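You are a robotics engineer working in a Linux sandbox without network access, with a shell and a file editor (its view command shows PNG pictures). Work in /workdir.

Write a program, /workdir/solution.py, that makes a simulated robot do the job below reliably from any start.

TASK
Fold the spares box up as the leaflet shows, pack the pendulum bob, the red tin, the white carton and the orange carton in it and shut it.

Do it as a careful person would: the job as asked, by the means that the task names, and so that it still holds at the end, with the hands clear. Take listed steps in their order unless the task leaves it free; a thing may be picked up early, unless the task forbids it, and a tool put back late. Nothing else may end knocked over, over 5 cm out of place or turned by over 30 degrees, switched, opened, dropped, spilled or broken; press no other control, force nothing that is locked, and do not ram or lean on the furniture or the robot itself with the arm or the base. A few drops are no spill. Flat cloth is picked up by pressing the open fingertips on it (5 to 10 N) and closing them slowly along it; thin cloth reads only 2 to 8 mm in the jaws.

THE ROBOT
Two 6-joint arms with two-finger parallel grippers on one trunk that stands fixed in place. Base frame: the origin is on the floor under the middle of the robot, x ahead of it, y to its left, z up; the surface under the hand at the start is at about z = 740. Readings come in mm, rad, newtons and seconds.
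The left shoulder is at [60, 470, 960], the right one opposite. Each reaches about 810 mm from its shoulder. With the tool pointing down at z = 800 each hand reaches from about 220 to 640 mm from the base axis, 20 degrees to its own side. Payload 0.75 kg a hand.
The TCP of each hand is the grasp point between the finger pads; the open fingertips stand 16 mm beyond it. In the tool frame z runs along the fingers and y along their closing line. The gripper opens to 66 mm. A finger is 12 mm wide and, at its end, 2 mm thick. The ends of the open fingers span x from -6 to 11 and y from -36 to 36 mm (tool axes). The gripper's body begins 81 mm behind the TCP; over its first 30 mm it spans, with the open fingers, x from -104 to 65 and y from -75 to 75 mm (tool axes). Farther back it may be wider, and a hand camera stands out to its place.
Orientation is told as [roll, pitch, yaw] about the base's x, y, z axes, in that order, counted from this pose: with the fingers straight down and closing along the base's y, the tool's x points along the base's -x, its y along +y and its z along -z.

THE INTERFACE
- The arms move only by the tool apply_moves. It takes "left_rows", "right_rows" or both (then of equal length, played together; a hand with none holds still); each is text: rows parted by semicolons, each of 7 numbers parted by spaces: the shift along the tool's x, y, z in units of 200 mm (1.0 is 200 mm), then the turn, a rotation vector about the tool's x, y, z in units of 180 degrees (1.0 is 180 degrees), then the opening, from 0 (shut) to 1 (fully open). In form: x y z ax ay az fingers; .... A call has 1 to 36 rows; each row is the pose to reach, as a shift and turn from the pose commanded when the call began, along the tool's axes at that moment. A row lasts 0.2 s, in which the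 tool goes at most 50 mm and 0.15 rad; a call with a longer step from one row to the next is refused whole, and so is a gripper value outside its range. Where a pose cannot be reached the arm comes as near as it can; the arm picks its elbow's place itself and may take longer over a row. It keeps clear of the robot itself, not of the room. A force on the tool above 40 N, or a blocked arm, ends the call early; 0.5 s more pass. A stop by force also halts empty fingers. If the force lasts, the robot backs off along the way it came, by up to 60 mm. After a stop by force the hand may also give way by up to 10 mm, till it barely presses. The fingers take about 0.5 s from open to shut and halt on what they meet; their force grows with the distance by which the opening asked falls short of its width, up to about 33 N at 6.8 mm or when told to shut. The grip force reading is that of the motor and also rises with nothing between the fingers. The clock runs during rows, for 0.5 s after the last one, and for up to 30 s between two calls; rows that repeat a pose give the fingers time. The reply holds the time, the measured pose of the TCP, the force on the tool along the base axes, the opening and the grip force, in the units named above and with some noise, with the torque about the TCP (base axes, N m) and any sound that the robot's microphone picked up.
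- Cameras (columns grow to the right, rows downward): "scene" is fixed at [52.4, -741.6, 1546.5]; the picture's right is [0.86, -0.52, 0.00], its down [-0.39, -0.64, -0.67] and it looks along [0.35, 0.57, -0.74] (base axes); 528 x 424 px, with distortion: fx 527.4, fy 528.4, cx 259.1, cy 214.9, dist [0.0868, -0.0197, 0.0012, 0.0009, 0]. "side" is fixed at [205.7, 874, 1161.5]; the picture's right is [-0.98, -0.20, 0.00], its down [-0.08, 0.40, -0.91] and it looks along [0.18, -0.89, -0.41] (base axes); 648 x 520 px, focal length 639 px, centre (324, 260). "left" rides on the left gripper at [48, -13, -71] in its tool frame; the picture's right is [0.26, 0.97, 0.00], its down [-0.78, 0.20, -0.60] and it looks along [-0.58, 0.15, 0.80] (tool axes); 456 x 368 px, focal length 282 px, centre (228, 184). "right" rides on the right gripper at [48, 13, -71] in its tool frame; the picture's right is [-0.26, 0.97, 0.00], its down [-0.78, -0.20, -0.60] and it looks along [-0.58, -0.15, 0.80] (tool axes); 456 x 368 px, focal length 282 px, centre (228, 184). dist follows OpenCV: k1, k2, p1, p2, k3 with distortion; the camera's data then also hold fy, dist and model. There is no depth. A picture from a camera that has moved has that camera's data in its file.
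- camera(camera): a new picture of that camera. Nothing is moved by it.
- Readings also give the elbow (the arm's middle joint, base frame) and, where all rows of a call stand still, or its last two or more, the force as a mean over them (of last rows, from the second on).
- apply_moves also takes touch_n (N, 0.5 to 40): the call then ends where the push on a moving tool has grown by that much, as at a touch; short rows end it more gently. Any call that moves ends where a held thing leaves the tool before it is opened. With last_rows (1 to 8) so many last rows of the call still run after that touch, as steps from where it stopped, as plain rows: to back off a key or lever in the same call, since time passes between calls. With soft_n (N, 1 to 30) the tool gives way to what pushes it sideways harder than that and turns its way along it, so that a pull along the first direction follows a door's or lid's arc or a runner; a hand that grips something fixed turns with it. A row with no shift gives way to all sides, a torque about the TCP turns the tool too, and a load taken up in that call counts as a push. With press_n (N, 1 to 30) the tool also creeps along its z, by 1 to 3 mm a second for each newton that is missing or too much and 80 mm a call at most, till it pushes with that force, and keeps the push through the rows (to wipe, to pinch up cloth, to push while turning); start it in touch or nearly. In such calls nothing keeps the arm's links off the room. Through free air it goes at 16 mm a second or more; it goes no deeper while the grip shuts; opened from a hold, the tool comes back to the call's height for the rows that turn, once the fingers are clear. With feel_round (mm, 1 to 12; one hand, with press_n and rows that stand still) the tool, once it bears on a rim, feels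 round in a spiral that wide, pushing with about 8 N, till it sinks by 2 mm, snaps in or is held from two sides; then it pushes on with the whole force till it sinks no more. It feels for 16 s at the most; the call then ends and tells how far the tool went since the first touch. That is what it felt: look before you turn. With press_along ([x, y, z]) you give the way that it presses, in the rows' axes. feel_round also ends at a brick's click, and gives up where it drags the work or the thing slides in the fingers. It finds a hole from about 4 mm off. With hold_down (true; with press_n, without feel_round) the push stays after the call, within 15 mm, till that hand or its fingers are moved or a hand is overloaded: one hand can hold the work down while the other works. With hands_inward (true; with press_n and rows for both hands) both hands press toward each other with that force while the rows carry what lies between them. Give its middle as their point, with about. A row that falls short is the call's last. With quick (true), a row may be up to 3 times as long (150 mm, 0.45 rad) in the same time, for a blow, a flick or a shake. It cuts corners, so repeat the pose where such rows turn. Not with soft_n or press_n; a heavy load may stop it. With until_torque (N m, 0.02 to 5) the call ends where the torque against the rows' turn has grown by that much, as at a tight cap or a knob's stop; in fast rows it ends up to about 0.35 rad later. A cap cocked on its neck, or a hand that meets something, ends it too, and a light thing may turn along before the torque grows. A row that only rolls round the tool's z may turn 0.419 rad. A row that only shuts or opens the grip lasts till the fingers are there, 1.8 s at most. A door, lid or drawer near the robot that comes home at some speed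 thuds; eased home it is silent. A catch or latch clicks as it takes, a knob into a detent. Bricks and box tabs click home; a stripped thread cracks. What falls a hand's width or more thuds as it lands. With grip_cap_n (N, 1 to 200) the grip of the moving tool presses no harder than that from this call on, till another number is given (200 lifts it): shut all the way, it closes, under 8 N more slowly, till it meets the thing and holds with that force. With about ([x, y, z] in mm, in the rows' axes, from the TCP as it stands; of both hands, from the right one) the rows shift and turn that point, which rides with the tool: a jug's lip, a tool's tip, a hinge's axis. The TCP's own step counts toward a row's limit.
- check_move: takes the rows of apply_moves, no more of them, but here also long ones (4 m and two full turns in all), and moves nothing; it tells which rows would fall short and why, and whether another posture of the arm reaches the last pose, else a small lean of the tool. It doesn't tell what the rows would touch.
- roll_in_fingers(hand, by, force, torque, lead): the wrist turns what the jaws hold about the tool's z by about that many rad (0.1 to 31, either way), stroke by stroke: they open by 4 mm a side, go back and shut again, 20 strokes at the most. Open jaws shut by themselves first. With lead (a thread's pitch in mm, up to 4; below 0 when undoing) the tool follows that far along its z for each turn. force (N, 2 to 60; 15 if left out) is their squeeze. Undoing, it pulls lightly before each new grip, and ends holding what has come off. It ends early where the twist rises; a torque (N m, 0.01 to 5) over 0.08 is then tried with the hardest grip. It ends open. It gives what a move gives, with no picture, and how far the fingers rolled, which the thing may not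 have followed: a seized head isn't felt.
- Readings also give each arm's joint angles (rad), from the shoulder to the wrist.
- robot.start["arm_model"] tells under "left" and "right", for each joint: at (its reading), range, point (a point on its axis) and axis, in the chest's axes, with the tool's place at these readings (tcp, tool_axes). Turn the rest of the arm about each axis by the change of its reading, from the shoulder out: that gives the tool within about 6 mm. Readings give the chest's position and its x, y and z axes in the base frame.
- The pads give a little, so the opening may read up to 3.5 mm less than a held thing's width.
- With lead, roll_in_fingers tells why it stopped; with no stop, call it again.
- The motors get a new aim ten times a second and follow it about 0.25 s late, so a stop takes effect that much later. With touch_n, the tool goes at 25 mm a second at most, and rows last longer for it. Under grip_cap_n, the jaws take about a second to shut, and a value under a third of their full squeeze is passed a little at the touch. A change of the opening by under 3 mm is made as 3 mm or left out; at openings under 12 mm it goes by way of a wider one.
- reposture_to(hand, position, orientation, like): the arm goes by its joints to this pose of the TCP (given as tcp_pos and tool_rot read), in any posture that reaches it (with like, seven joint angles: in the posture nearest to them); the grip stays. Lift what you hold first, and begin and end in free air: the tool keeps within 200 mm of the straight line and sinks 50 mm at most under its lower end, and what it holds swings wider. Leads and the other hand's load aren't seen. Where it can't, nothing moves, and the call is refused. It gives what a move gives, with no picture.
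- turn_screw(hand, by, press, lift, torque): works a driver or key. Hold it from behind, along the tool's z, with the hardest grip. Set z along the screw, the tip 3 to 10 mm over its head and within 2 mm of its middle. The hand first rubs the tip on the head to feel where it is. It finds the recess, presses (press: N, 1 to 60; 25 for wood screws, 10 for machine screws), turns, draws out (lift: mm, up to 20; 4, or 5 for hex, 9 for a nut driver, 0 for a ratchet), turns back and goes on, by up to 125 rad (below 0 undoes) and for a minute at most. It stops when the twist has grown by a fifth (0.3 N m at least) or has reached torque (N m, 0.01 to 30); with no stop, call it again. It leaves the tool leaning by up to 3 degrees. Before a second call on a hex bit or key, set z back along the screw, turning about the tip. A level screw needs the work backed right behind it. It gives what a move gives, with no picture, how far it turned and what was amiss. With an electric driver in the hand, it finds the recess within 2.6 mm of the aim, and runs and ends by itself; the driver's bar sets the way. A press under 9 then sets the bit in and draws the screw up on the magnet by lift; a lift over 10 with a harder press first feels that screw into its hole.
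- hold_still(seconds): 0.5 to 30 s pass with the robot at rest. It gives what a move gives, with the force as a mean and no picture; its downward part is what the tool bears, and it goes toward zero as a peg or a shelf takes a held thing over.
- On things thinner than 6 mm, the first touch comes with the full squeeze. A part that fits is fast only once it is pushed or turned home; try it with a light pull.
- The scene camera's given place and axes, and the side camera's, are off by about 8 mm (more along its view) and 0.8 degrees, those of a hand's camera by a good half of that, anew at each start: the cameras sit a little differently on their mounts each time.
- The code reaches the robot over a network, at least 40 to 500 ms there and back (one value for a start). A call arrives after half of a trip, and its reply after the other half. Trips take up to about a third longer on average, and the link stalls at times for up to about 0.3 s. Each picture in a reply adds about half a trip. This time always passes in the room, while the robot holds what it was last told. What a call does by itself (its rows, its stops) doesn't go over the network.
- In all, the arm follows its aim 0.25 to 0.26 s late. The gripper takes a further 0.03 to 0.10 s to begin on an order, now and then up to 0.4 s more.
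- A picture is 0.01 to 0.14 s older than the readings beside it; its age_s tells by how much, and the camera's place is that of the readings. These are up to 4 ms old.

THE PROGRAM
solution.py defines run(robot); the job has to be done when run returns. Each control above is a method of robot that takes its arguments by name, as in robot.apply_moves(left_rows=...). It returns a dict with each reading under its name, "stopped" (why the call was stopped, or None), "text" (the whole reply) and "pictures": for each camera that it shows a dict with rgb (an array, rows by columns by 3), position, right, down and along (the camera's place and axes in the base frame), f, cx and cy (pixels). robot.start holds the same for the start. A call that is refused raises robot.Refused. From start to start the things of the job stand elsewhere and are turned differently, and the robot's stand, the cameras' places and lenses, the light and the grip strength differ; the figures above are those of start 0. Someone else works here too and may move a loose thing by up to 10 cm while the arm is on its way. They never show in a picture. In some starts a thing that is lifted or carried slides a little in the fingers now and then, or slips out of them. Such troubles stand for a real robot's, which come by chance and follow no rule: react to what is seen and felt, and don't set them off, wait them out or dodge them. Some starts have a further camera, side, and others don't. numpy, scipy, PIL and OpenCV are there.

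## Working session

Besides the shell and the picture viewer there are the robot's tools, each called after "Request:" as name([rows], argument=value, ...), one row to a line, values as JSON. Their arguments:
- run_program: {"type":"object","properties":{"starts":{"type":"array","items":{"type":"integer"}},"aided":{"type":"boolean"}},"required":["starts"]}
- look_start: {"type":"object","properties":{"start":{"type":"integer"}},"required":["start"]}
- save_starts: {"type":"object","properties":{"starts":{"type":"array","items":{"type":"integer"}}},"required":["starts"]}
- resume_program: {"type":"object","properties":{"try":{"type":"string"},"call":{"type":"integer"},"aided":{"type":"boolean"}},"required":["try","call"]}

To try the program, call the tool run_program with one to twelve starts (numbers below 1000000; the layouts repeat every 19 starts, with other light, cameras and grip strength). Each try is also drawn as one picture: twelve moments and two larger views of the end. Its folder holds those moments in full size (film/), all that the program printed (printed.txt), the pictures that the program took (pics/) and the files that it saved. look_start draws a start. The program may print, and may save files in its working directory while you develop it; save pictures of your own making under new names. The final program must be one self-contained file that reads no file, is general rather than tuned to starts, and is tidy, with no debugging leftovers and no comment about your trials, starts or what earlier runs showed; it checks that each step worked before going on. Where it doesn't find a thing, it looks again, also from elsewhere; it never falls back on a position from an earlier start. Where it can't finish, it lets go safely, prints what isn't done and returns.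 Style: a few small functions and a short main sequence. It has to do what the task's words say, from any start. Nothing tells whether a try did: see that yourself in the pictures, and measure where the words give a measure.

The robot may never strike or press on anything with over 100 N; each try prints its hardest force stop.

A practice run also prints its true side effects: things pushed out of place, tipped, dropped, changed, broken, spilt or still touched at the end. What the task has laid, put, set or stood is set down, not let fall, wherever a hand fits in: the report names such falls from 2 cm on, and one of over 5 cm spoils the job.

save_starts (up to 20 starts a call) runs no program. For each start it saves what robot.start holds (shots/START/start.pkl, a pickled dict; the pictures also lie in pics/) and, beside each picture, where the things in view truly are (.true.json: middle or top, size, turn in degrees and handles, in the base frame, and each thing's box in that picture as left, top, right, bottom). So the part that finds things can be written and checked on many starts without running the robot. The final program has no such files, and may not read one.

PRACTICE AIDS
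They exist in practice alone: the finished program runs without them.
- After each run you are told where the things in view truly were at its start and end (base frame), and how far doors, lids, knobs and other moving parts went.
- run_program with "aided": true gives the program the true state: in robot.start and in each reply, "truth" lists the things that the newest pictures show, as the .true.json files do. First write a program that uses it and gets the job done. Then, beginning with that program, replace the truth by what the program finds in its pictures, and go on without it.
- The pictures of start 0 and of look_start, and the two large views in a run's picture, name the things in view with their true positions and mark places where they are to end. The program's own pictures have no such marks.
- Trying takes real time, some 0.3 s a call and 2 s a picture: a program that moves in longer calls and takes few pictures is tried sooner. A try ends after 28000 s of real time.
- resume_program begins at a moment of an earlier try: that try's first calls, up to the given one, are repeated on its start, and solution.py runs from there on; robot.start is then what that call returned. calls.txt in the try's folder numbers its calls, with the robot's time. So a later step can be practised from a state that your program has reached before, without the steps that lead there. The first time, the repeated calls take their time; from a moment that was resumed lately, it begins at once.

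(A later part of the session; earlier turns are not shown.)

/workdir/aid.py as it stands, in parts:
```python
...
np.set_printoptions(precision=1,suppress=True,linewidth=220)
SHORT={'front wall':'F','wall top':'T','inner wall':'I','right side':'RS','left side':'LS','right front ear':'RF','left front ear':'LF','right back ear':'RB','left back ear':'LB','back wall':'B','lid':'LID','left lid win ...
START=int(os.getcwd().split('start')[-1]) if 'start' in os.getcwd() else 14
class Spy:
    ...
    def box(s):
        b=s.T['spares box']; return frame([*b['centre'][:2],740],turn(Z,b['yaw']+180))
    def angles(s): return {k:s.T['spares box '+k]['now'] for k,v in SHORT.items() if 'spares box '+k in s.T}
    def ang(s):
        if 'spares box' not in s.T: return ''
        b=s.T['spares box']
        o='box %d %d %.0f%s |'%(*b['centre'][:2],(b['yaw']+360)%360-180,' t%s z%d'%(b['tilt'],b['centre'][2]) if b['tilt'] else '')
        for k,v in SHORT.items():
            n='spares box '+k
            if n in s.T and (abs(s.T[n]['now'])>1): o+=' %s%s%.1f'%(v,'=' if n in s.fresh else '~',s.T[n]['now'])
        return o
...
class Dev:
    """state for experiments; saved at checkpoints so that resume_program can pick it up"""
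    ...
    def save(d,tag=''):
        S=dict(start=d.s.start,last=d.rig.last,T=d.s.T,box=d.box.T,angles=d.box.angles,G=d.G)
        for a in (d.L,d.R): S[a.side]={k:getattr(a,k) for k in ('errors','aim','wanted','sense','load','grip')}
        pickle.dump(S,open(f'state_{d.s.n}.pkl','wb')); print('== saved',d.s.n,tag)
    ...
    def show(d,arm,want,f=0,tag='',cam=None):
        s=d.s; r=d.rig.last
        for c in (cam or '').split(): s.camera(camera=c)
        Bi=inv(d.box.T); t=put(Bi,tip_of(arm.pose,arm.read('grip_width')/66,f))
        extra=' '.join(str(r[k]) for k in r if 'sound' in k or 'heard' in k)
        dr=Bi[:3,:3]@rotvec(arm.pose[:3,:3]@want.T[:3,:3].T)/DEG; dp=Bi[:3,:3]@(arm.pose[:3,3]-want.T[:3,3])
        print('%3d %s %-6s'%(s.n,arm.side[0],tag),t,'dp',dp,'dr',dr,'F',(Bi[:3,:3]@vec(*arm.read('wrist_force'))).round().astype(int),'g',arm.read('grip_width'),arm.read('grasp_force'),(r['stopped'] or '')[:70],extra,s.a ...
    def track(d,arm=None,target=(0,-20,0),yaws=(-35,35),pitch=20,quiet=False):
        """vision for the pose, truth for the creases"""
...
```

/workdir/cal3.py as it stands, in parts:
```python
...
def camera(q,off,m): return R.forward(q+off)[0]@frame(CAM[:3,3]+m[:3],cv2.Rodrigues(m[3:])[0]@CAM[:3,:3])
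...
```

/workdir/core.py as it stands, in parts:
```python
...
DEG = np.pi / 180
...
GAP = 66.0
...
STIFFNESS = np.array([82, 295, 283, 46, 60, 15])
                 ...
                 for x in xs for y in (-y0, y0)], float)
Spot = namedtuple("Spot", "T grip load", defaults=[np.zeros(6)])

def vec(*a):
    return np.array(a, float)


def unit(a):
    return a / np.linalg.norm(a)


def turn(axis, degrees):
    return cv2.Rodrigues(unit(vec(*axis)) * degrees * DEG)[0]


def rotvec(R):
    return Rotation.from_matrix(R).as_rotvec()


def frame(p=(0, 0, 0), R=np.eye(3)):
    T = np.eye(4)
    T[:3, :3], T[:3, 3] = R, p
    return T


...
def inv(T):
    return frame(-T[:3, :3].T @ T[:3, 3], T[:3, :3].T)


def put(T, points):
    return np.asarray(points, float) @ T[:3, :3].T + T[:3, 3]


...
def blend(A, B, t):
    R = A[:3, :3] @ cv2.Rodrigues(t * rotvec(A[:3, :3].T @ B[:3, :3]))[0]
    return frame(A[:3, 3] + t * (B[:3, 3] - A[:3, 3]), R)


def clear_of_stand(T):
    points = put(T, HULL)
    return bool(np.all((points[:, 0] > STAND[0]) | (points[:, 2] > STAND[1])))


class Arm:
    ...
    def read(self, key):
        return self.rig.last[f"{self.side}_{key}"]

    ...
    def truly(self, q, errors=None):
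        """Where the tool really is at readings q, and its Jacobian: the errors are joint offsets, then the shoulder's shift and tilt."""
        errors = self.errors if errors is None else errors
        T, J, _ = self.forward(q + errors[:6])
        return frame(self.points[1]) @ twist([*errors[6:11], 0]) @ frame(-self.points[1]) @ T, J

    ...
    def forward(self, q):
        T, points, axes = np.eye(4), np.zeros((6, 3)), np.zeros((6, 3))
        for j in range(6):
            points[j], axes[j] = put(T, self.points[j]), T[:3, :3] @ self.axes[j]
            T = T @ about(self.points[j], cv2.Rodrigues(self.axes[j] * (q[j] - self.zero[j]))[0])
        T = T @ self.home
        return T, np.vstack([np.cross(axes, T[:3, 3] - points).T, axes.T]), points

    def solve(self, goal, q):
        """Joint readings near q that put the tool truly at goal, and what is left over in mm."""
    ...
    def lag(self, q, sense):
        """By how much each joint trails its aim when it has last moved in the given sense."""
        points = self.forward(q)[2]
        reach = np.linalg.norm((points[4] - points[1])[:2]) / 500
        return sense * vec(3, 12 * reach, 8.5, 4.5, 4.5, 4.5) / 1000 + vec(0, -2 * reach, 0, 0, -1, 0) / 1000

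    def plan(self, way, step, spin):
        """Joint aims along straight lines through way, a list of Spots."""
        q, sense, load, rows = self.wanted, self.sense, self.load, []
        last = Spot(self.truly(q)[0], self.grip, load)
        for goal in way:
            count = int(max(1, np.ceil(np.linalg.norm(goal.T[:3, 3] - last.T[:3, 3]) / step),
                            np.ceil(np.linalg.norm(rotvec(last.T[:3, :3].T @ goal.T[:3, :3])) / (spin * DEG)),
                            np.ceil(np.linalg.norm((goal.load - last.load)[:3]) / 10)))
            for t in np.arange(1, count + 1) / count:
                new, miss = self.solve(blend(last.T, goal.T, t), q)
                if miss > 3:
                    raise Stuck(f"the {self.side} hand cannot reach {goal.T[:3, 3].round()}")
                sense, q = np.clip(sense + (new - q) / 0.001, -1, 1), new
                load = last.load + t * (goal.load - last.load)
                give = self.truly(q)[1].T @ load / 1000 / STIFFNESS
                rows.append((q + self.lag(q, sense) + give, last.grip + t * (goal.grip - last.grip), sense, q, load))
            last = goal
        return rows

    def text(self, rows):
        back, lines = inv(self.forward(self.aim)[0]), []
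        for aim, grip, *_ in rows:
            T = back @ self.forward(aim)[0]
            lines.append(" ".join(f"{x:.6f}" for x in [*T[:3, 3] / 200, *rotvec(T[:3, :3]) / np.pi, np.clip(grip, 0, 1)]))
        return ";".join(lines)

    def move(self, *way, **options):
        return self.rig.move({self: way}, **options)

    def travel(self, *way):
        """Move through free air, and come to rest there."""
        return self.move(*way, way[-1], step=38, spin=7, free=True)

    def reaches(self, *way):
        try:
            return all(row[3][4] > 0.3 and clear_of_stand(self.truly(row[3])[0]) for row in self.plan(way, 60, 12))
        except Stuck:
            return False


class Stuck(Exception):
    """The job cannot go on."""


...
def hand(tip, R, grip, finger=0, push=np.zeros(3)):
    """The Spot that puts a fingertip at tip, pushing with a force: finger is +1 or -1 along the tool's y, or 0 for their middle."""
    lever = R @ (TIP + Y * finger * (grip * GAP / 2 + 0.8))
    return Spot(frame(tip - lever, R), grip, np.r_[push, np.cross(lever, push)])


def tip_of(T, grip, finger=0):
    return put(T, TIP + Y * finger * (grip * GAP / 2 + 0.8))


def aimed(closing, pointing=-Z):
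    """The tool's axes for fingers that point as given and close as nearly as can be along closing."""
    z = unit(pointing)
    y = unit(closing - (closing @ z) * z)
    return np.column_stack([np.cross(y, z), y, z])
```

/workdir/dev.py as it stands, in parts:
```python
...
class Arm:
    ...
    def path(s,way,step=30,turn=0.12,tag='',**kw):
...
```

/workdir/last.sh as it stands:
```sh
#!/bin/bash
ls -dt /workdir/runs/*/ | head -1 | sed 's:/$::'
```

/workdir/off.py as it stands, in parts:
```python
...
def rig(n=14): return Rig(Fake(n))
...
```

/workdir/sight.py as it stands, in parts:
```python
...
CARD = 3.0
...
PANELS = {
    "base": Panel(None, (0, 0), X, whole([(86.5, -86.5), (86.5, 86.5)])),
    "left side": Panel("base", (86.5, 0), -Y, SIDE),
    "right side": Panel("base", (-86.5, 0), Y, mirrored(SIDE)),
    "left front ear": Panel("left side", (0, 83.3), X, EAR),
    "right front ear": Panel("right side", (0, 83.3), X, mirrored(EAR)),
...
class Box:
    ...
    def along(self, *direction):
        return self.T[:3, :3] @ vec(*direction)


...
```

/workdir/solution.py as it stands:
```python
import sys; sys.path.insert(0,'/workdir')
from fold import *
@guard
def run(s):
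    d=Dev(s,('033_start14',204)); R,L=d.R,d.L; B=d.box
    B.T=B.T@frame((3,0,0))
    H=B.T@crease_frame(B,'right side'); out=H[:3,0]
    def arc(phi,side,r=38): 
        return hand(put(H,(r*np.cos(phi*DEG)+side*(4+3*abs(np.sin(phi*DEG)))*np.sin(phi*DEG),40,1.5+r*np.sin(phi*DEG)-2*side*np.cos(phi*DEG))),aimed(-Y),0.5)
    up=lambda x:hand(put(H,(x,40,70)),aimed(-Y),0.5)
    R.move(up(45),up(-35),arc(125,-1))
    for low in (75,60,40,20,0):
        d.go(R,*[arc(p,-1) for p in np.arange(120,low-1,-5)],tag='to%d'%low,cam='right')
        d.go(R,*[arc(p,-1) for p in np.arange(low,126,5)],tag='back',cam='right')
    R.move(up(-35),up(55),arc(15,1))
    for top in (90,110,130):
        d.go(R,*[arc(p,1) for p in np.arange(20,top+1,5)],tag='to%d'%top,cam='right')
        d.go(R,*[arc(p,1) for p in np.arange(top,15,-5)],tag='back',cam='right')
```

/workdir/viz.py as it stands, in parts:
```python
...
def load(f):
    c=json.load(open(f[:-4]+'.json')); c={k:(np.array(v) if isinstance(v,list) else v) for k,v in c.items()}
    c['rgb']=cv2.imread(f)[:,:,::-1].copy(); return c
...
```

View /workdir/v/a.png

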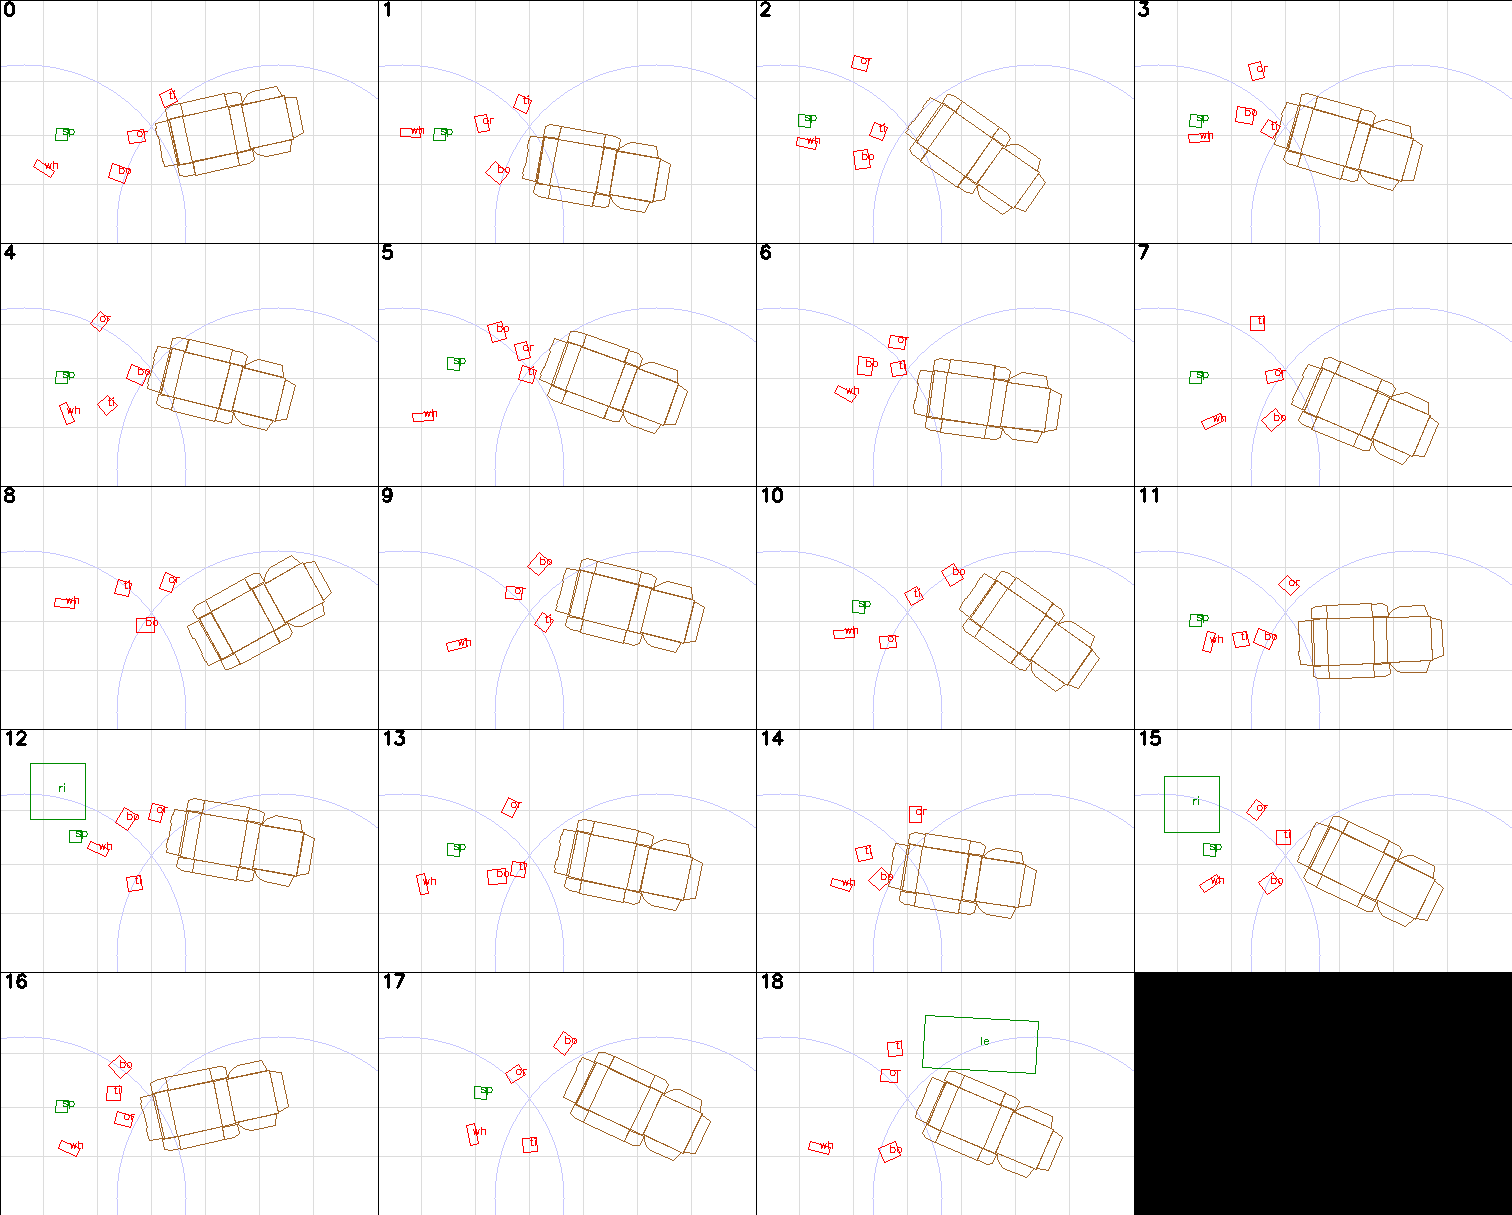

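View /workdir/runs/034_start14/film.png

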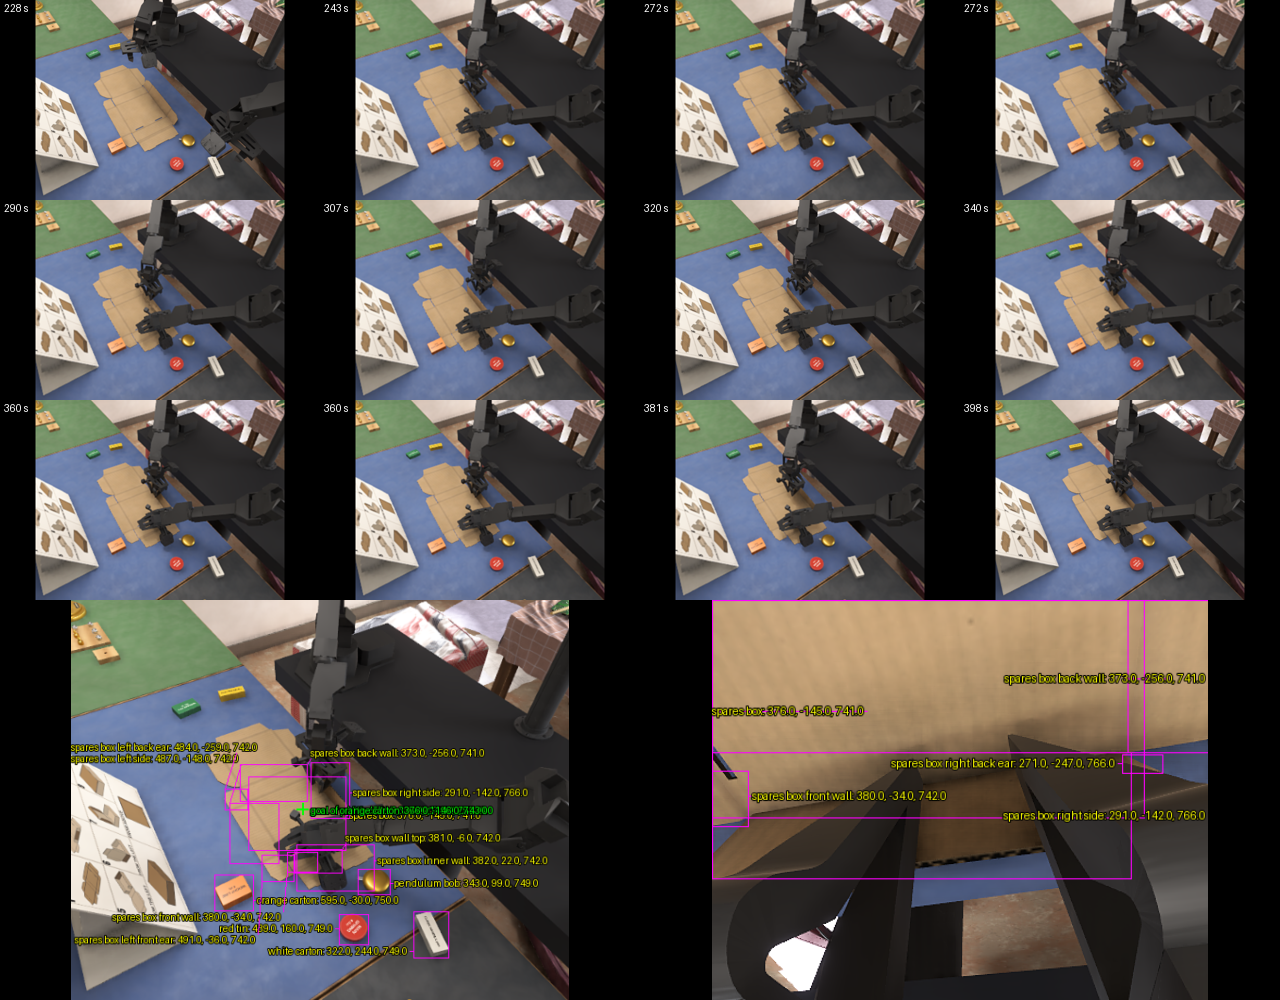

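```bash
cd /workdir; cat runs/033_start14/log.txt | cut -c1-200; cat runs/033_start14/solution.py; tail -30 runs/032_start14/log.txt | cut -c1-200
```

```text
171 l hold   [-0.3 59.9  4.8] dp [-0.2 -0.2 -0.1] dr [ 0.3 -0.3 -0.5] F [-9 10 19] g 0.0 26.5   box 425 -139 -2 | RS=58.4
174 r to110  [-85.2 -36.7  37.8] dp [-5.1  3.4 -0.1] dr [-0.2  0.5 -0.1] F [-11  -9   3] g 31.9 0.0   box 425 -139 -2 | RS=104.2
177 r back   [-118.8  -38.9   28.6] dp [-1.5  1.2  1.2] dr [-0.2 -0.1 -0.4] F [2 3 6] g 31.9 0.1   box 425 -139 -2 | RS=63.4
179 r to110  [-86.5 -37.   37.3] dp [-6.3  3.  -0.6] dr [-0.1  0.7  0.4] F [-11  -9   3] g 31.9 0.1   box 426 -139 -2 | RS=103.0
182 r back   [-118.   -38.9   27.9] dp [-0.6  1.1  0.4] dr [-0.1 -0.  -0.1] F [1 3 6] g 31.9 0.2   box 427 -139 -1 | RS=61.8
184 r to130  [-72.9 -36.1  32.6] dp [-5.9  4.   0.8] dr [-0.2  0.3  0.3] F [-12  -9   4] g 31.9 0.0   box 427 -139 -1 | RS=122.6
187 r back   [-118.5  -39.7   26.1] dp [0.2 0.3 0.6] dr [ 0.2 -0.2 -0. ] F [3 2 4] g 31.9 0.1   box 427 -139 -1 | RS=67.3
189 r to150  [-63.6 -34.9  25.8] dp [-7.1  5.1  3.6] dr [0.  0.4 0.1] F [-14 -10  12] g 32.1 1.3   box 427 -139 -1 | RS=140.9 RF=-11.7 RB=-11.7
192 r back   [-116.4  -40.1   27.9] dp [ 1.  -0.   0.4] dr [-0.   0.  -0.2] F [1 2 4] g 31.9 0.0   box 427 -139 -1 | RS=78.8 RF=-2.7 RB=-2.6
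194 r to165  [-58.6 -35.   22.1] dp [-6.6  5.1  7. ] dr [ 0.   0.4 -0.4] F [-15 -12  22] g 32.7 3.0   box 427 -139 -1 | RS=149.0 RF=-33.3 RB=-33.2
197 r back   [-117.2  -39.8   27.1] dp [0.5 0.2 0.1] dr [ 0.  -0.2 -0.3] F [2 2 4] g 31.9 0.0   box 428 -139 -1 | RS=87.2 RF=-28.3 RB=-28.3
199 r to178  [-53.3 -35.6  15.2] dp [-4.7  4.3 10.3] dr [ 0.3 -0.  -0.3] F [-17 -14  28] g 32.7 3.5   box 428 -139 -1 | RS=161.4 RF=-78.8 RB=-78.8
202 r back   [-118.1  -39.9   26.7] dp [0.6 0.2 1.3] dr [-0.1 -0.1 -0.4] F [1 2 5] g 31.9 0.1   box 428 -139 -1 | RS=93.4 RF=-40.9 RB=-40.9
== saved 204 
import sys; sys.path.insert(0,'/workdir')
from fold import *
@guard
def run(s):
    d=Dev(s,('032_start14',168)); R,L=d.R,d.L; B=d.box
    R.travel(hand(B.at(-140,-60,100),aimed(-Y),0.5))
    sp=hold(d,L,(0,60),(0,1,0))
    H=B.T@crease_frame(B,'right side'); out=H[:3,0]
    def arc(phi,r=38): 
        return hand(put(H,(r*np.cos(phi*DEG)+(4+3*abs(np.sin(phi*DEG)))*np.sin(phi*DEG),40,1.5+r*np.sin(phi*DEG)-2*np.cos(phi*DEG))),aimed(-Y),0.5)
    R.move(hand(put(H,(50,40,70)),aimed(-Y),0.5),arc(30))
    for top,wait in ((110,0.5),(110,20),(130,.5),(150,.5),(165,.5),(178,.5)):
        d.go(R,*[arc(p) for p in np.arange(50,top+1,4)],tag='to%d'%top,cam='right')
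        d.rig.last=s.hold_still(seconds=wait)
        d.go(R,*[arc(p) for p in np.arange(top,40,-8)],tag='back',cam='right')
    s.camera(camera='side'); s.camera(camera='scene')
    d.save()
--- right side phi 18.6 a -2 38 d 14 press 18 N 13
119 press A [-16.    3.6] B [51.5  1. ] phi 18.6 g 66.0/65.9 N 0.1 [ 1.  2. 25.] box 386 -142 0  
121 pinch A [-13.4   3.4] B [46.5  1.4] phi 19.4 g 55.3/58.3 N 10.3 [ 7.  9. 23.] box 385 -142 0  
123 8 A [-11.4   3.7] B [44.4 11.7] phi 32.7 g 52.6/54.8 N 8.6 [10. 11. 24.] box 385 -142 0  
125 18 A [-9.4  3.1] B [40.1 19.3] phi 44.2 g 49.1/50.5 N 4.8 [13. 14. 26.] box 387 -142 0  
127 28 A [-7.1  3.4] B [34.3 25.6] phi 51.9 g 44.8/45.4 N 4.1 [14. 13. 27.] box 390 -142 0  
129 38 A [-8.2  4.4] B [26.2 31.4] phi 59.8 g 39.7/42.1 N 13.0 [15. 14. 29.] box 394 -140 0  
131 open A [-23.1   5.8] B [34.1 25.6] phi 28.8 g 58.4/58.9 N 0.1 [ -9. -10.  -7.] box 403 -140 -1 
133 away A [-46.1  71.9] B [11.1 91.7] phi 28.8 g 58.4/58.9 N 0.0 [ 1.  0. -6.] box 403 -140 -1 
137 track [-0.5  0.5  0.2  0.1 -0.  -0.3] 433 {'RS': -0.0} box 403 -140 -1 | RS=28.8
--- right side phi 28.8 a -2 30 d 14 press 18 N 13
140 press A [-13.6   3.7] B [50.1  1.2] phi 28.8 g 62.9/62.1 N 0.3 [ 0.  0. 21.] box 403 -140 -1 
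142 pinch A [-11.3   3.5] B [43.  2.] phi 31.3 g 51.5/52.7 N 5.2 [ 6.  8. 24.] box 401 -140 -1 
144 8 A [-10.7   3.5] B [37.3 10.6] phi 50.8 g 47.0/47.0 N 0.0 [ 8. 11. 22.] box 401 -140 -1 
146 18 A [-10.7   3.3] B [29.3 16.3] phi 69.0 g 41.3/40.5 N 0.0 [10. 11. 22.] box 401 -140 -1 
148 28 A [-11.3   4.1] B [20.2 20.7] phi 86.6 g 34.8/34.0 N 0.0 [10. 12. 24.] box 401 -140 -1 
150 close A [-8.2  3.3] B [14.8 15.7] phi 92.7 g 26.0/24.6 N 0.1 [10.  9. 25.] box 403 -140 -1 
152 close A [-7.5  3.9] B [ 7.2 11.8] phi 102.5 g 16.6/15.1 N 0.0 [14. 13. 27.] box 404 -140 -1 
154 close A [-6.3  3.3] B [1.1 7.3] phi 111.6 g 7.1/6.8 N 0.1 [13. 13. 26.] box 404 -140 -1 
156 open A [-21.3   6.2] B [37. 21.] phi 58.4 g 58.4/58.6 N 0.0 [ -9. -11.  -6.] box 425 -138 -2 
158 away A [-39.2  74.4] B [19.2 89. ] phi 58.4 g 58.4/58.6 N 0.0 [-1. -0. -7.] box 425 -138 -2 
162 track [-1.  -0.5 -0.1 -0.  -0.   0. ] 374 {'RS': -0.6} box 425 -138 -2 | RS=58.4
box 425 -138 -2 | RS=58.4
box 425 -138 -2 | RS=58.4
box 425 -138 -2 | RS=58.4
== saved 168 
```

```bash
cd /workdir; cat off.py; python3 - <<'E'
import pickle,numpy as np
np.set_printoptions(precision=2,suppress=True)
S=pickle.load(open('shots/14/start.pkl','rb'))
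for s in ('left','right'):
    m=S['arm_model'][s]; print(s,np.array(m['range']).tolist(),m['axis'],m['point'],m['tcp'])
E
cat runs/031_start14/log.txt | cut -c1-170 | tail -50
```

```text
# offline helpers: a fake robot for kinematics
import pickle
from core import *
np.set_printoptions(precision=2,suppress=True,linewidth=200)
class Fake:
    def __init__(s,n): s.start=pickle.load(open(f'/workdir/shots/{n}/start.pkl','rb'))
def rig(n=14): return Rig(Fake(n))
def lean(direction,deg): return -Z*np.cos(deg*DEG)+unit(direction)*np.sin(deg*DEG)
left [[-3.05433, 3.05433], [-1.81514, 1.22173], [0.0, 0.0], [0.03491, 3.10669], [-3.05433, 3.05433], [-1.8326, 2.19911], [-3.05433, 3.05433]] [[0.0, 0.0, -1.0], [0.7712, 0.6366, 0.0], [0.0, 0.0, 0.0], [0.7712, 0.6366, 0.0], [-0.6351, 0.7694, -0.0679], [0.7712, 0.6366, -0.0008], [0.0103, -0.0113, 0.9999]] [[60.0, 470.0, -48.0], [60.0, 470.0, 0.0], [60.0, 470.0, 0.0], [125.9, 390.1, 287.8], [253.0, 236.2, 301.4], [316.5, 159.3, 308.2], [315.4, 160.5, 203.4]] [314.5, 161.5, 108.4]
right [[-3.05433, 3.05433], [-1.81514, 1.22173], [0.0, 0.0], [0.03491, 3.10669], [-3.05433, 3.05433], [-1.8326, 2.19911], [-3.05433, 3.05433]] [[0.0, 0.0, 1.0], [-0.7886, 0.6149, 0.0], [0.0, 0.0, 0.0], [-0.7886, 0.6149, 0.0], [0.6139, 0.7874, 0.0568], [-0.7886, 0.6149, 0.0005], [-0.0106, -0.0127, -0.9999]] [[60.0, -470.0, -48.1], [60.0, -470.0, 0.0], [60.0, -470.0, 0.0], [148.4, -356.6, 269.9], [271.2, -199.1, 281.3], [332.6, -120.4, 287.0], [331.5, -121.7, 182.2]] [330.6, -122.9, 87.2]
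--- left side phi 44 d 14 4 press 18 sq 4.3 tilt -4 -2 low 7
44 press A [-14.5   4.1] B [51.5 -0.3] phi -0.0 e 3.3 g 65.9/64.5 N 0.0 [-9. -7. 26.] box 397 -143 1  
46 pinch A [-4.4  2.7] B [46.9  0.7] phi 1.3 e 3.4 g 47.6/49.7 N 8.3 [ 1.  1. 12.] box 395 -143 1  
48 4 A [-4.5  3. ] B [46.8  3.4] phi 4.0 e 3.0 g 47.6/49.7 N 8.0 [12. 10. 11.] box 395 -143 1  
50 8 A [-4.5  2.8] B [46.3  6.3] phi 7.6 e 3.2 g 47.6/49.4 N 7.7 [13. 10. 10.] box 395 -143 1  
52 12 A [-4.3  3.2] B [46.3 10. ] phi 11.5 e 2.8 g 47.6/49.4 N 7.1 [12.  9. 11.] box 395 -143 1  
54 16 A [-4.2  3. ] B [45.8 12.9] phi 15.1 e 2.9 g 47.6/49.4 N 6.7 [13. 11.  9.] box 395 -143 1  
56 20 A [-3.4  3.6] B [40.2 15.1] phi 0.0 e -12.1 g 44.5/43.5 N 0.1 [13. 11.  9.] box 393 -144 1  
 62 track [ 0.6 -0.5  0.3  0.1 -0.  -0.2] 472 {} box 384 -145 2 |
--- right side phi 44 d 14 5 press 18 sq 3 tilt -3.5 -1.5 low 7
65 press A [-13.9   4.6] B [51.9  0.6] phi 0.1 e 2.5 g 65.9/64.3 N 0.0 [-2. -1. 28.] box 384 -145 2  
67 pinch A [-6.6  3.7] B [50.6  2.4] phi 2.0 e 2.3 g 49.9/55.6 N 19.3 [ 7.  9. 22.] box 384 -145 2  
69 4 A [-7.1  3.8] B [50.1  4.3] phi 3.9 e 2.0 g 49.9/55.6 N 19.5 [ 7. 10. 22.] box 384 -145 2  
71 8 A [-5.8  3. ] B [51.   7.1] phi 8.2 e 3.0 g 49.9/55.4 N 19.2 [ 8. 10. 24.] box 384 -145 2  
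73 12 A [-5.2  3.7] B [50.2 11.4] phi 12.2 e 2.1 g 49.9/54.3 N 15.3 [ 8. 10. 23.] box 384 -145 2  
75 16 A [-5.2  3.4] B [49.3 14.4] phi 16.3 e 2.5 g 49.9/54.0 N 15.2 [ 9. 10. 25.] box 384 -145 2  
77 20 A [-5.1  3. ] B [48.3 17.4] phi 20.3 e 2.7 g 49.9/53.7 N 13.3 [ 8. 12. 26.] box 384 -145 2  
79 24 A [-5.6  3.1] B [46.6 20.8] phi 24.4 e 2.5 g 49.9/53.5 N 12.5 [10. 12. 27.] box 384 -145 2  
81 28 A [-5.5  3. ] B [45.3 23.7] phi 28.3 e 2.5 g 49.9/53.2 N 11.4 [ 9. 12. 26.] box 384 -145 2  
83 32 A [-5.5  3.5] B [43.5 27.5] phi 32.6 e 2.0 g 49.9/52.9 N 10.4 [10. 12. 27.] box 384 -145 2  
85 36 A [-5.7  3.3] B [41.2 30.1] phi 36.7 e 2.2 g 49.9/52.4 N 9.3 [12. 14. 30.] box 384 -145 2  
87 40 A [-5.4  3.5] B [39.  33.2] phi 41.1 e 2.0 g 49.9/51.8 N 8.2 [12. 12. 29.] box 384 -145 2  
89 44 A [-5.3  4. ] B [36.7 36.2] phi 45.2 e 1.5 g 49.9/51.3 N 9.0 [13. 12. 31.] box 384 -145 2  
 95 track [-0.6  0.2  0.4  0.1 -0.   0.2] 424 {'RS': -1.0} box 388 -144 1 | RS=18.6
--- left lid wing phi 36 d 16 4 press 18 sq 4.3 tilt -4 -2 low 7
98 press A [-15.3   3.1] B [45.3 -1. ] phi 0.0 e 4.0 g 60.4/59.1 N 0.1 [-5. -1. 27.] box 388 -144 1  
100 pinch A [-3.9  2.4] B [40.5  0.6] phi 1.0 e 3.1 g 40.1/42.9 N 7.6 [ 9.  1. 13.] box 387 -143 1  
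102 4 A [-3.5  2.5] B [41.   2.4] phi 3.5 e 3.2 g 40.1/42.9 N 7.8 [ 9.  2. 13.] box 387 -143 1  
104 8 A [-3.4  2.5] B [40.8  5.1] phi 7.2 e 3.2 g 40.1/42.7 N 7.2 [ 9.  2. 12.] box 387 -143 1  
106 12 A [-3.4  2.6] B [40.3  7.8] phi 10.9 e 3.1 g 40.1/42.4 N 7.2 [12.  2. 10.] box 387 -143 1  
108 16 A [-3.   3.4] B [40.2 11.4] phi 14.5 e 2.0 g 40.1/42.4 N 7.1 [12.  3. 10.] box 387 -143 1  
110 20 A [-3.9  2.4] B [36.2 12.5] phi 0.1 e -9.4 g 40.1/39.7 N 0.0 [10.  2. 10.] box 388 -143 1  
116 track [-0.2 -0.5  0.3  0.1 -0.   0.3] 436 {'RS': 0.7} box 386 -142 0 | RS=18.6
== saved 116 
```

```bash
cd /workdir; cp core.py old/core2.py; python3 - <<'E'
import re
s=open('core.py').read()
old=s[s.index('    def plan(self, way, step, spin):'):s.index('class Stuck')]
new='''    def plan(self, way, step, spin):
        """Joint aims along straight lines through way, a list of Spots."""
        q, sense, load, aim, rows = self.wanted, self.sense, self.load, self.aim, []
        last = Spot(self.truly(q)[0], self.grip, load)
        for goal in way:
            count = rows_between(last.T, goal.T, step, spin)
            count = max(count, int(np.ceil(np.linalg.norm((goal.load - last.load)[:3]) / 10)))
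            for t in np.arange(1, count + 1) / count:
                new, miss = self.solve(blend(last.T, goal.T, t), q)
                if miss > 3:
                    raise Stuck(f"the {self.side} hand cannot reach {goal.T[:3, 3].round()}")
                sense, q = np.clip(sense + (new - q) / 0.001, -1, 1), new
                load = last.load + t * (goal.load - last.load)
                before, aim = aim, q + self.lag(q, sense) + self.truly(q)[1].T @ load / 1000 / STIFFNESS
                parts = rows_between(self.forward(before)[0], self.forward(aim)[0], 46, 8)
                for share in np.arange(1, parts + 1) / parts:
                    rows.append(Row(before + share * (aim - before), last.grip + t * (goal.grip - last.grip), sense, q, load))
            last = goal
        return rows

    def text(self, rows):
        back, lines = inv(self.forward(self.aim)[0]), []
        for row in rows:
            T = back @ self.forward(row.aim)[0]
            lines.append(" ".join(f"{x:.6f}" for x in [*T[:3, 3] / 200, *rotvec(T[:3, :3]) / np.pi, np.clip(row.grip, 0, 1)]))
        return ";".join(lines)

    def move(self, *way, **options):
        return self.rig.move({self: way}, **options)

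    def posture(self, T):
        """Joint readings that put the tool at T with the wrist well inside its range, or None."""
        heading = np.arctan2(*(T[:2, 3] - self.points[1, :2])[::-1]) * self.axes[0, 2]
        q = vec(heading, 0.5, 1.4, 0, 1.2, 0)
        tilt = self.truly(q)[0][:3, :3].T @ T[:3, :3]
        q[5] = np.arctan2(tilt[1, 0] - tilt[0, 1], tilt[0, 0] + tilt[1, 1]) * np.sign(self.axes[5] @ self.home[:3, 2])
        q, miss = self.solve(T, q)
        return q if miss < 1 and q[4] > 0.3 and abs(q[5]) < 2.9 and clear_of_stand(T) else None

    def reaches(self, *way):
        return all(self.posture(spot.T) is not None for spot in way)

    def travel(self, *way, **options):
        """Move through free air, turning the wrist the way that its joints allow, and come to rest there."""
        q, grip, legs = self.wanted, self.grip, []
        for spot in way:
            goal = self.posture(spot.T)
            if goal is None:
                raise Stuck(f"the {self.side} hand cannot reach {spot.T[:3, 3].round()}")
            start, count = self.truly(q)[0][:3, 3], int(abs(goal - q).max() / 0.6) + 1
            for t in np.arange(1, count + 1) / count:
                R = self.truly(q + t * (goal - q))[0][:3, :3]
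                legs.append(Spot(frame(start + t * (spot.T[:3, 3] - start), R), grip + t * (spot.grip - grip)))
            q, grip = goal, spot.grip
        return self.move(*legs, legs[-1], step=40, spin=7.5, free=True, **options)


def rows_between(A, B, step, spin):
    shift, angle = np.linalg.norm(B[:3, 3] - A[:3, 3]), np.linalg.norm(rotvec(A[:3, :3].T @ B[:3, :3]))
    return int(max(shift / step, angle / (spin * DEG))) + 1


'''
s=s.replace(old,new)
s=s.replace('Spot = namedtuple(','Row = namedtuple("Row", "aim grip sense wanted load")\nSpot = namedtuple(')
open('core.py','w').write(s)
E
python3 - <<'E'
import sys; sys.path.insert(0,'/workdir')
from off import *
import time
r=rig()
for a in (r.left,r.right):
    for yaw in (-170,-90,0,90,170):
        t=time.time(); T=frame((400,0,800),turn(Z,yaw)@aimed(Y)); print(a.side,yaw,a.posture(T),round(time.time()-t,3))
E
```

```text
left -170 [ 0.94  1.02  0.76 -0.    1.35 -2.02] 0.002
left -90 [ 0.94  1.02  0.76 -0.    1.35 -0.63] 0.002
left 0 [0.94 1.02 0.77 0.   1.35 0.94] 0.001
left 90 [0.94 1.02 0.77 0.   1.35 2.51] 0.001
left 170 [ 0.94  1.02  0.77 -0.    1.35 -2.37] 0.001
right -170 [ 0.94  1.02  0.77 -0.    1.35 -2.37] 0.001
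right -90 [0.94 1.02 0.77 0.   1.35 2.51] 0.001
right 0 [0.94 1.02 0.77 0.   1.35 0.94] 0.001
right 90 [ 0.94  1.02  0.77 -0.    1.35 -0.63] 0.001
right 170 [ 0.94  1.02  0.77 -0.    1.35 -2.02] 0.001
```

```bash
cd /workdir; cat > work.py <<'E'
from look import *

LIFTS = {"left side": (86.5, -20, 49.5), "right side": (-86.5, -20, 49.5), "left lid wing": (82, -235, 42),
         "right lid wing": (-82, -235, 42), "lid flap": (0, -299.7, 41.3)}
WIDEST, PRESS = GAP + 1.6, 18
note = lambda *a, **k: None


def lean(toward, degrees):
    """The way that fingers point when they lean by so much from straight down, their tips toward a direction."""
    return unit(toward) * np.sin(degrees * DEG) - Z * np.cos(degrees * DEG)


class Straddle:
    """A hand astride a crease: the heel finger pins the flat card inside it, the other one works the panel outside."""

    def __init__(self, arm, box, name):
        *place, self.length = LIFTS[name]
        out = np.cross(Z, PANELS[name].axis)
        self.arm, self.name, self.out = arm, name, box.along(*out)
        self.H = box.T @ frame((*place, 0), np.column_stack([out, np.cross(Z, out), Z]))
        twists = {}
        for self.heel in (1, -1):
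            postures = [arm.posture(self.spot(10, tilt, 60).T) for tilt in (-4, 45)]
            twists[self.heel] = max(9 if q is None else abs(q[5]) for q in postures)
        self.heel = min(twists, key=twists.get)

    def spot(self, inside, tilt, width, squeeze=0, height=CARD, press=0):
        R = aimed(-self.heel * self.out, lean(self.out, tilt))
        spot = hand(put(self.H, (-inside, 0, height)), R, max(width - 1.6, 0) / GAP, self.heel, -Z * press)
        return spot._replace(grip=max(spot.grip - squeeze / GAP, 0))

    def edge(self, inside, angle):
        """How far the panel's edge is from the heel, and at what tilt."""
        c, s = np.cos(angle * DEG), np.sin(angle * DEG)
        x, z = inside + self.length * c + 1.5 * s, self.length * s - 1.5 * c - 1.5
        return np.hypot(x, z), np.arctan2(z, x) / DEG

    def set_down(self, inside, tilt, width):
        self.arm.travel(self.spot(inside, tilt, width, height=75))
        return self.arm.move(*[self.spot(inside, tilt, width, 0, *down) for down in ((12, 0), (CARD, 0), (CARD, PRESS))], step=14)

    def let_go(self, inside, tilt):
        width, grip = self.arm.read("grip_width") + 1.6, self.arm.grip
        up = self.spot(inside + 4, tilt, WIDEST, height=9)
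        self.arm.move(self.spot(inside, tilt, width)._replace(grip=grip), self.spot(inside, tilt, width, height=6)._replace(grip=grip),
                      up, up, step=8)
        note(self, "open")
        self.arm.move(up._replace(T=frame(Z * 55) @ up.T @ frame(-Z * 25)), free=True)


def pinch_up(fingers):
    """Pinch a flat panel between its edge and the heel, and roll the hand over the heel."""
    arm, length = fingers.arm, fingers.length
    first, last = min(WIDEST - length - 4, 17), 7
    fingers.set_down(first, -4, first + length + 4)
    note(fingers, "press")
    arm.move(*[fingers.spot(first + (last - first) * t, -4 + 2 * t, length + (first + 4) * (1 - t) + last * t, 4 * t, press=PRESS)
               for t in np.linspace(0.2, 1, 5)])
    note(fingers, "pinch")
    for angle in (1, 6, 12, 18, 26, 36, 47):
        width, tilt = fingers.edge(last, angle)
        grip = arm.grip - (arm.read("grasp_force") < 12) * 3.1 / GAP
        arm.move(fingers.spot(last, tilt, width, press=PRESS)._replace(grip=grip))
        note(fingers, angle)
        if angle > 1 and arm.read("grasp_force") < 2:
            break
    fingers.let_go(last, tilt)


def bend_on(fingers, angle, goal):
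    """Bend a panel on that already stands up by angle."""
    arm, length = fingers.arm, fingers.length
    inside = min(WIDEST - 6 - length * np.cos(angle * DEG), length - 8)
    fingers.set_down(inside, -2, WIDEST)
    note(fingers, "press")
    overlap, way = length * np.sin(angle * DEG) - 1, []
    for bend in np.arange(angle, goal + 1, 5):
        reach, rise = fingers.edge(inside, bend)
        tilt = rise - np.arcsin(min(overlap / reach, 1)) / DEG if overlap < 24 else np.clip(0.6 * (bend - 55), -2, 45)
        if tilt > 45:
            break
        width = reach * np.cos((rise - tilt) * DEG)
        if bend > 90 + tilt:
            width = (inside * np.sin(bend * DEG) + 1.5 + 1.5 * np.cos(bend * DEG)) / np.sin((bend - tilt) * DEG)
        way.append(fingers.spot(inside, tilt, width, 4, press=PRESS))
    arm.move(way[0], way[0], step=3)
    note(fingers, "pinch")
    for k in range(1, len(way), 5):
        arm.move(*way[k:k + 5], spin=9)
        note(fingers, k)
    fingers.let_go(inside, min(tilt, 45))
E
cat >> aid.py <<'E'
def hook(d):
    import work
    def note(f,tag,cam=True):
        s=d.s; arm=f.arm
        if cam: s.camera(camera=arm.side)
        Bi=inv(f.H); A,B=[put(Bi,tip_of(arm.pose,arm.read('grip_width')/66,k)) for k in (f.heel,-f.heel)]
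        print(s.n,SHORT[f.name],tag,'A',A[[0,2]],'B',B[[0,2]],'phi %.1f'%s.angles()[f.name],'g %.1f/%.1f N %.1f'%(arm.grip*66,arm.read('grip_width'),arm.read('grasp_force')),(Bi[:3,:3]@vec(*arm.read('wrist_force'))).round().astype(int),s.ang()[4:15],(d.rig.last['stopped'] or '')[:60])
    work.note=note
E
cat > solution.py <<'E'
import sys; sys.path.insert(0,'/workdir')
from aid import *
from work import *
@guard
def run(s):
    d=Dev(s,('026_start14',41)); R,L=d.R,d.L; hook(d)
    name='left lid wing'
    pinch_up(Straddle(R,d.box,name)); d.track(target=(0,-200,0)); d.save()
    for k in range(2):
        bend_on(Straddle(R,d.box,name),d.box.angles[name],170); d.track(target=(0,-200,0)); d.save()
E
```

```text
(no output)
```

Request:
resume_program(try="026_start14", call=41, aided=true)

```text
start 14: the program ran to its end; ended at 145 s after 56 calls; force stops 0; side effects: none; picture: runs/035_start14/film.png
truly, at the start (base frame, mm): spares box middle [365.0, -130.0, 741.0], turned 171.0 degrees; pendulum bob middle [343.0, 99.0, 749.0], turned -134.0 degrees; spares box inside top [365.0, -131.0, 743.0], turned 171.0 degrees; red tin middle [439.0, 160.0, 749.0], turned 12.0 degrees; white carton middle [322.0, 244.0, 749.0], turned 73.0 degrees; orange carton middle [583.0, -30.0, 750.0], turned -1.0 degrees; spares box right side middle [255.0, -112.0, 741.0], turned to 0.0 degrees (shut 90.0, open 0.0); spares box back wall middle [348.0, -240.0, 741.0], turned to -0.0 degrees (shut 90.0, open 0.0); spares box front wall middle [382.0, -20.0, 741.0], turned to -0.0 degrees (shut 90.0, open 0.0); spares box right back ear middle [238.0, -222.0, 741.0], turned to 0.0 degrees (shut 90.0, open 0.0); spares box left side middle [475.0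, -147.0, 741.0], turned to 0.0 degrees (shut 90.0, open 0.0); spares box right front ear middle [273.0, -1.0, 741.0], turned to -0.0 degrees (shut 90.0, open 0.0); spares box wall top middle [387.0, 8.0, 741.0], turned to -0.0 degrees (shut 90.0, open 0.0); spares box left back ear middle [458.0, -256.0, 741.0], turned to 0.0 degrees (shut 90.0, open 0.0); spares box inner wall middle [391.0, 35.0, 741.0], turned to 0.0 degrees (shut 90.0, open 0.0); spares box left front ear middle [492.0, -36.0, 741.0], turned to -0.0 degrees (shut 90.0, open 0.0)
truly, at the end (base frame, mm): spares box middle [385.0, -139.0, 742.0], turned 176.0 degrees; pendulum bob middle [343.0, 99.0, 749.0], turned -134.0 degrees; spares box inside top [385.0, -141.0, 743.0], turned 176.0 degrees; red tin middle [439.0, 160.0, 749.0], turned 12.0 degrees; white carton middle [322.0, 244.0, 749.0], turned 73.0 degrees; orange carton middle [583.0, -30.0, 750.0], turned -1.0 degrees; pendulum spider middle [452.0, 330.0, 765.0], turned -92.0 degrees; spares box right lid wing middle [270.0, -353.0, 742.0], turned to 0.4 degrees (shut 90.0, open 0.0); spares box lid middle [372.0, -356.0, 741.0], turned to 0.0 degrees (shut 90.0, open 0.0); spares box lid flap middle [365.0, -458.0, 742.0], turned to 0.2 degrees (shut 90.0, open 0.0); spares box right back ear middle [267.0, -243.0, 742.0], turned to 0.1 degrees (shut 90.0, open 0.0); spares box back wall middle [378.0, -250.0, 742.0], turned to -0.1 degrees (shut 90.0, open 0.0); spares box left lid wing middle [472.0, -366.0, 742.0], turned to 2.0 degrees (shut 90.0, open 0.0); spares box inner wall middle [395.0, 27.0, 742.0], turned to 0.0 degrees (shut 90.0, open 0.0); spares box left back ear middle [489.0, -257.0, 742.0], turned to 0.2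 degrees (shut 90.0, open 0.0); spares box wall top middle [393.0, -1.0, 742.0], turned to 0.0 degrees (shut 90.0, open 0.0)
truly, parts that move: spares box right side turns from 90 (shut) to 0 (open) degrees: 0 at the start, 0 to 0.1 on the way, 0.1 at the end; spares box back wall turns from 90 (shut) to 0 (open) degrees: -0 at the start, -0.3 to -0 on the way, -0.1 at the end; spares box front wall turns from 90 (shut) to 0 (open) degrees: -0 at the start, -0 to -0 on the way, -0 at the end; spares box right back ear turns from 90 (shut) to 0 (open) degrees: 0 at the start, 0 to 0.1 on the way, 0.1 at the end; spares box left side turns from 90 (shut) to 0 (open) degrees: 0 at the start, 0 to 0.1 on the way, 0.1 at the end; spares box right front ear turns from 90 (shut) to 0 (open) degrees: -0 at the start, -0 to -0 on the way, 0 at the end; spares box wall top turns from 90 (shut) to 0 (open) degrees: -0 at the start, -0 to -0 on the way, 0 at the end; spares box left back ear turns from 90 (shut) to 0 (open) degrees: 0 at the start, 0 to 0.2 on the way, 0.2 at the end
```

```bash
cd /workdir; cat $(./last.sh)/log.txt
```

```text
44 LW press A [-16.8   2.8] B [45.7 -1.2] phi 0.0 g 61.4/61.0 N 0.0 [ 2  1 25] 397 -143 1  
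46 LW pinch A [-6.8  2.8] B [40.7  1.2] phi 1.7 g 43.4/45.9 N 8.2 [ 9  2 13] 397 -143 1  
48 LW 1 A [-5.   2.2] B [39.   0.4] phi 0.8 g 40.3/42.4 N 7.5 [-11  -4  22] 396 -142 0  
50 LW 6 A [-3.   2.5] B [38.8  3.9] phi 5.6 g 37.2/40.2 N 9.9 [12  3 10] 396 -142 0  
52 LW 12 A [-1.3  3. ] B [36.5  7.6] phi 9.8 g 34.1/36.5 N 7.4 [13  3  9] 395 -142 0  
54 LW 18 A [-0.9  2.9] B [30.5  9.5] phi 0.0 g 31.0/30.5 N 0.1 [13  3  6] 394 -142 0  
56 LW open A [-12.2   9.5] B [53.6 23.1] phi 0.2 g 66.0/65.6 N 0.0 [-10  -2   3] 389 -139 -2 
 61 track [ 0.2 -1.1 -0.3 -0.   0.   0. ] 368 {} box 389 -139 -2 |
== saved 61 
64 LW press A [-19.4   2.3] B [48.1  0.2] phi 0.2 g 66.0/65.9 N 1.5 [ 3  1 25] 389 -139 -2 
66 LW pinch A [-18.5   2.6] B [42.5  0.9] phi 1.1 g 56.1/59.4 N 9.5 [ 8  2 14] 390 -140 -2 
68 LW 1 A [-17.4   2.6] B [36.1 16.9] phi 0.1 g 54.5/53.7 N 0.1 [10  3  8] 390 -140 -2 
70 LW 6 A [-18.    4.3] B [25.2 31.5] phi 0.1 g 50.6/49.4 N 0.0 [7 0 6] 390 -140 -2 
72 LW 11 A [-20.5   2.4] B [14.2 34.4] phi 0.1 g 47.2/45.6 N 0.0 [ 3  1 20] 390 -140 -2 
74 LW open A [-24.2   6.1] B [24.  53.4] phi 0.2 g 66.0/65.9 N 0.0 [-3  0 -9] 388 -140 -2 
 79 track [ 0.6 -0.8  0.4 -0.   0.  -0.4] 364 {} box 388 -140 -2 |
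== saved 79 
82 LW press A [-21.9   2.3] B [45.5 -0.3] phi 0.2 g 66.0/65.9 N 0.6 [ 1  1 25] 388 -140 -2 
84 LW pinch A [-18.9   2.7] B [41.6  1. ] phi 1.8 g 56.1/58.9 N 9.4 [10  4 11] 389 -140 -2 
86 LW 1 A [-17.9   2.8] B [35.1 17. ] phi 2.0 g 54.5/53.2 N 0.1 [12  4  8] 388 -139 -3 
88 LW 6 A [-20.8   4.3] B [22.  30.6] phi 2.0 g 50.6/48.6 N 0.1 [9 0 5] 386 -140 -3 
90 LW 11 A [-23.    2.6] B [13.8 36.3] phi 2.0 g 47.2/48.3 N 0.0 [ 5  0 20] 386 -140 -3 
92 LW open A [-25.   8.] B [23.  55.1] phi 2.0 g 66.0/65.6 N 0.1 [-3 -1 -9] 385 -139 -4 
 97 track [-0.3 -1.1  0.6 -0.  -0.   0.5] 380 {'LW': -1.1} box 385 -139 -4 | LW=2.0
== saved 97 
```

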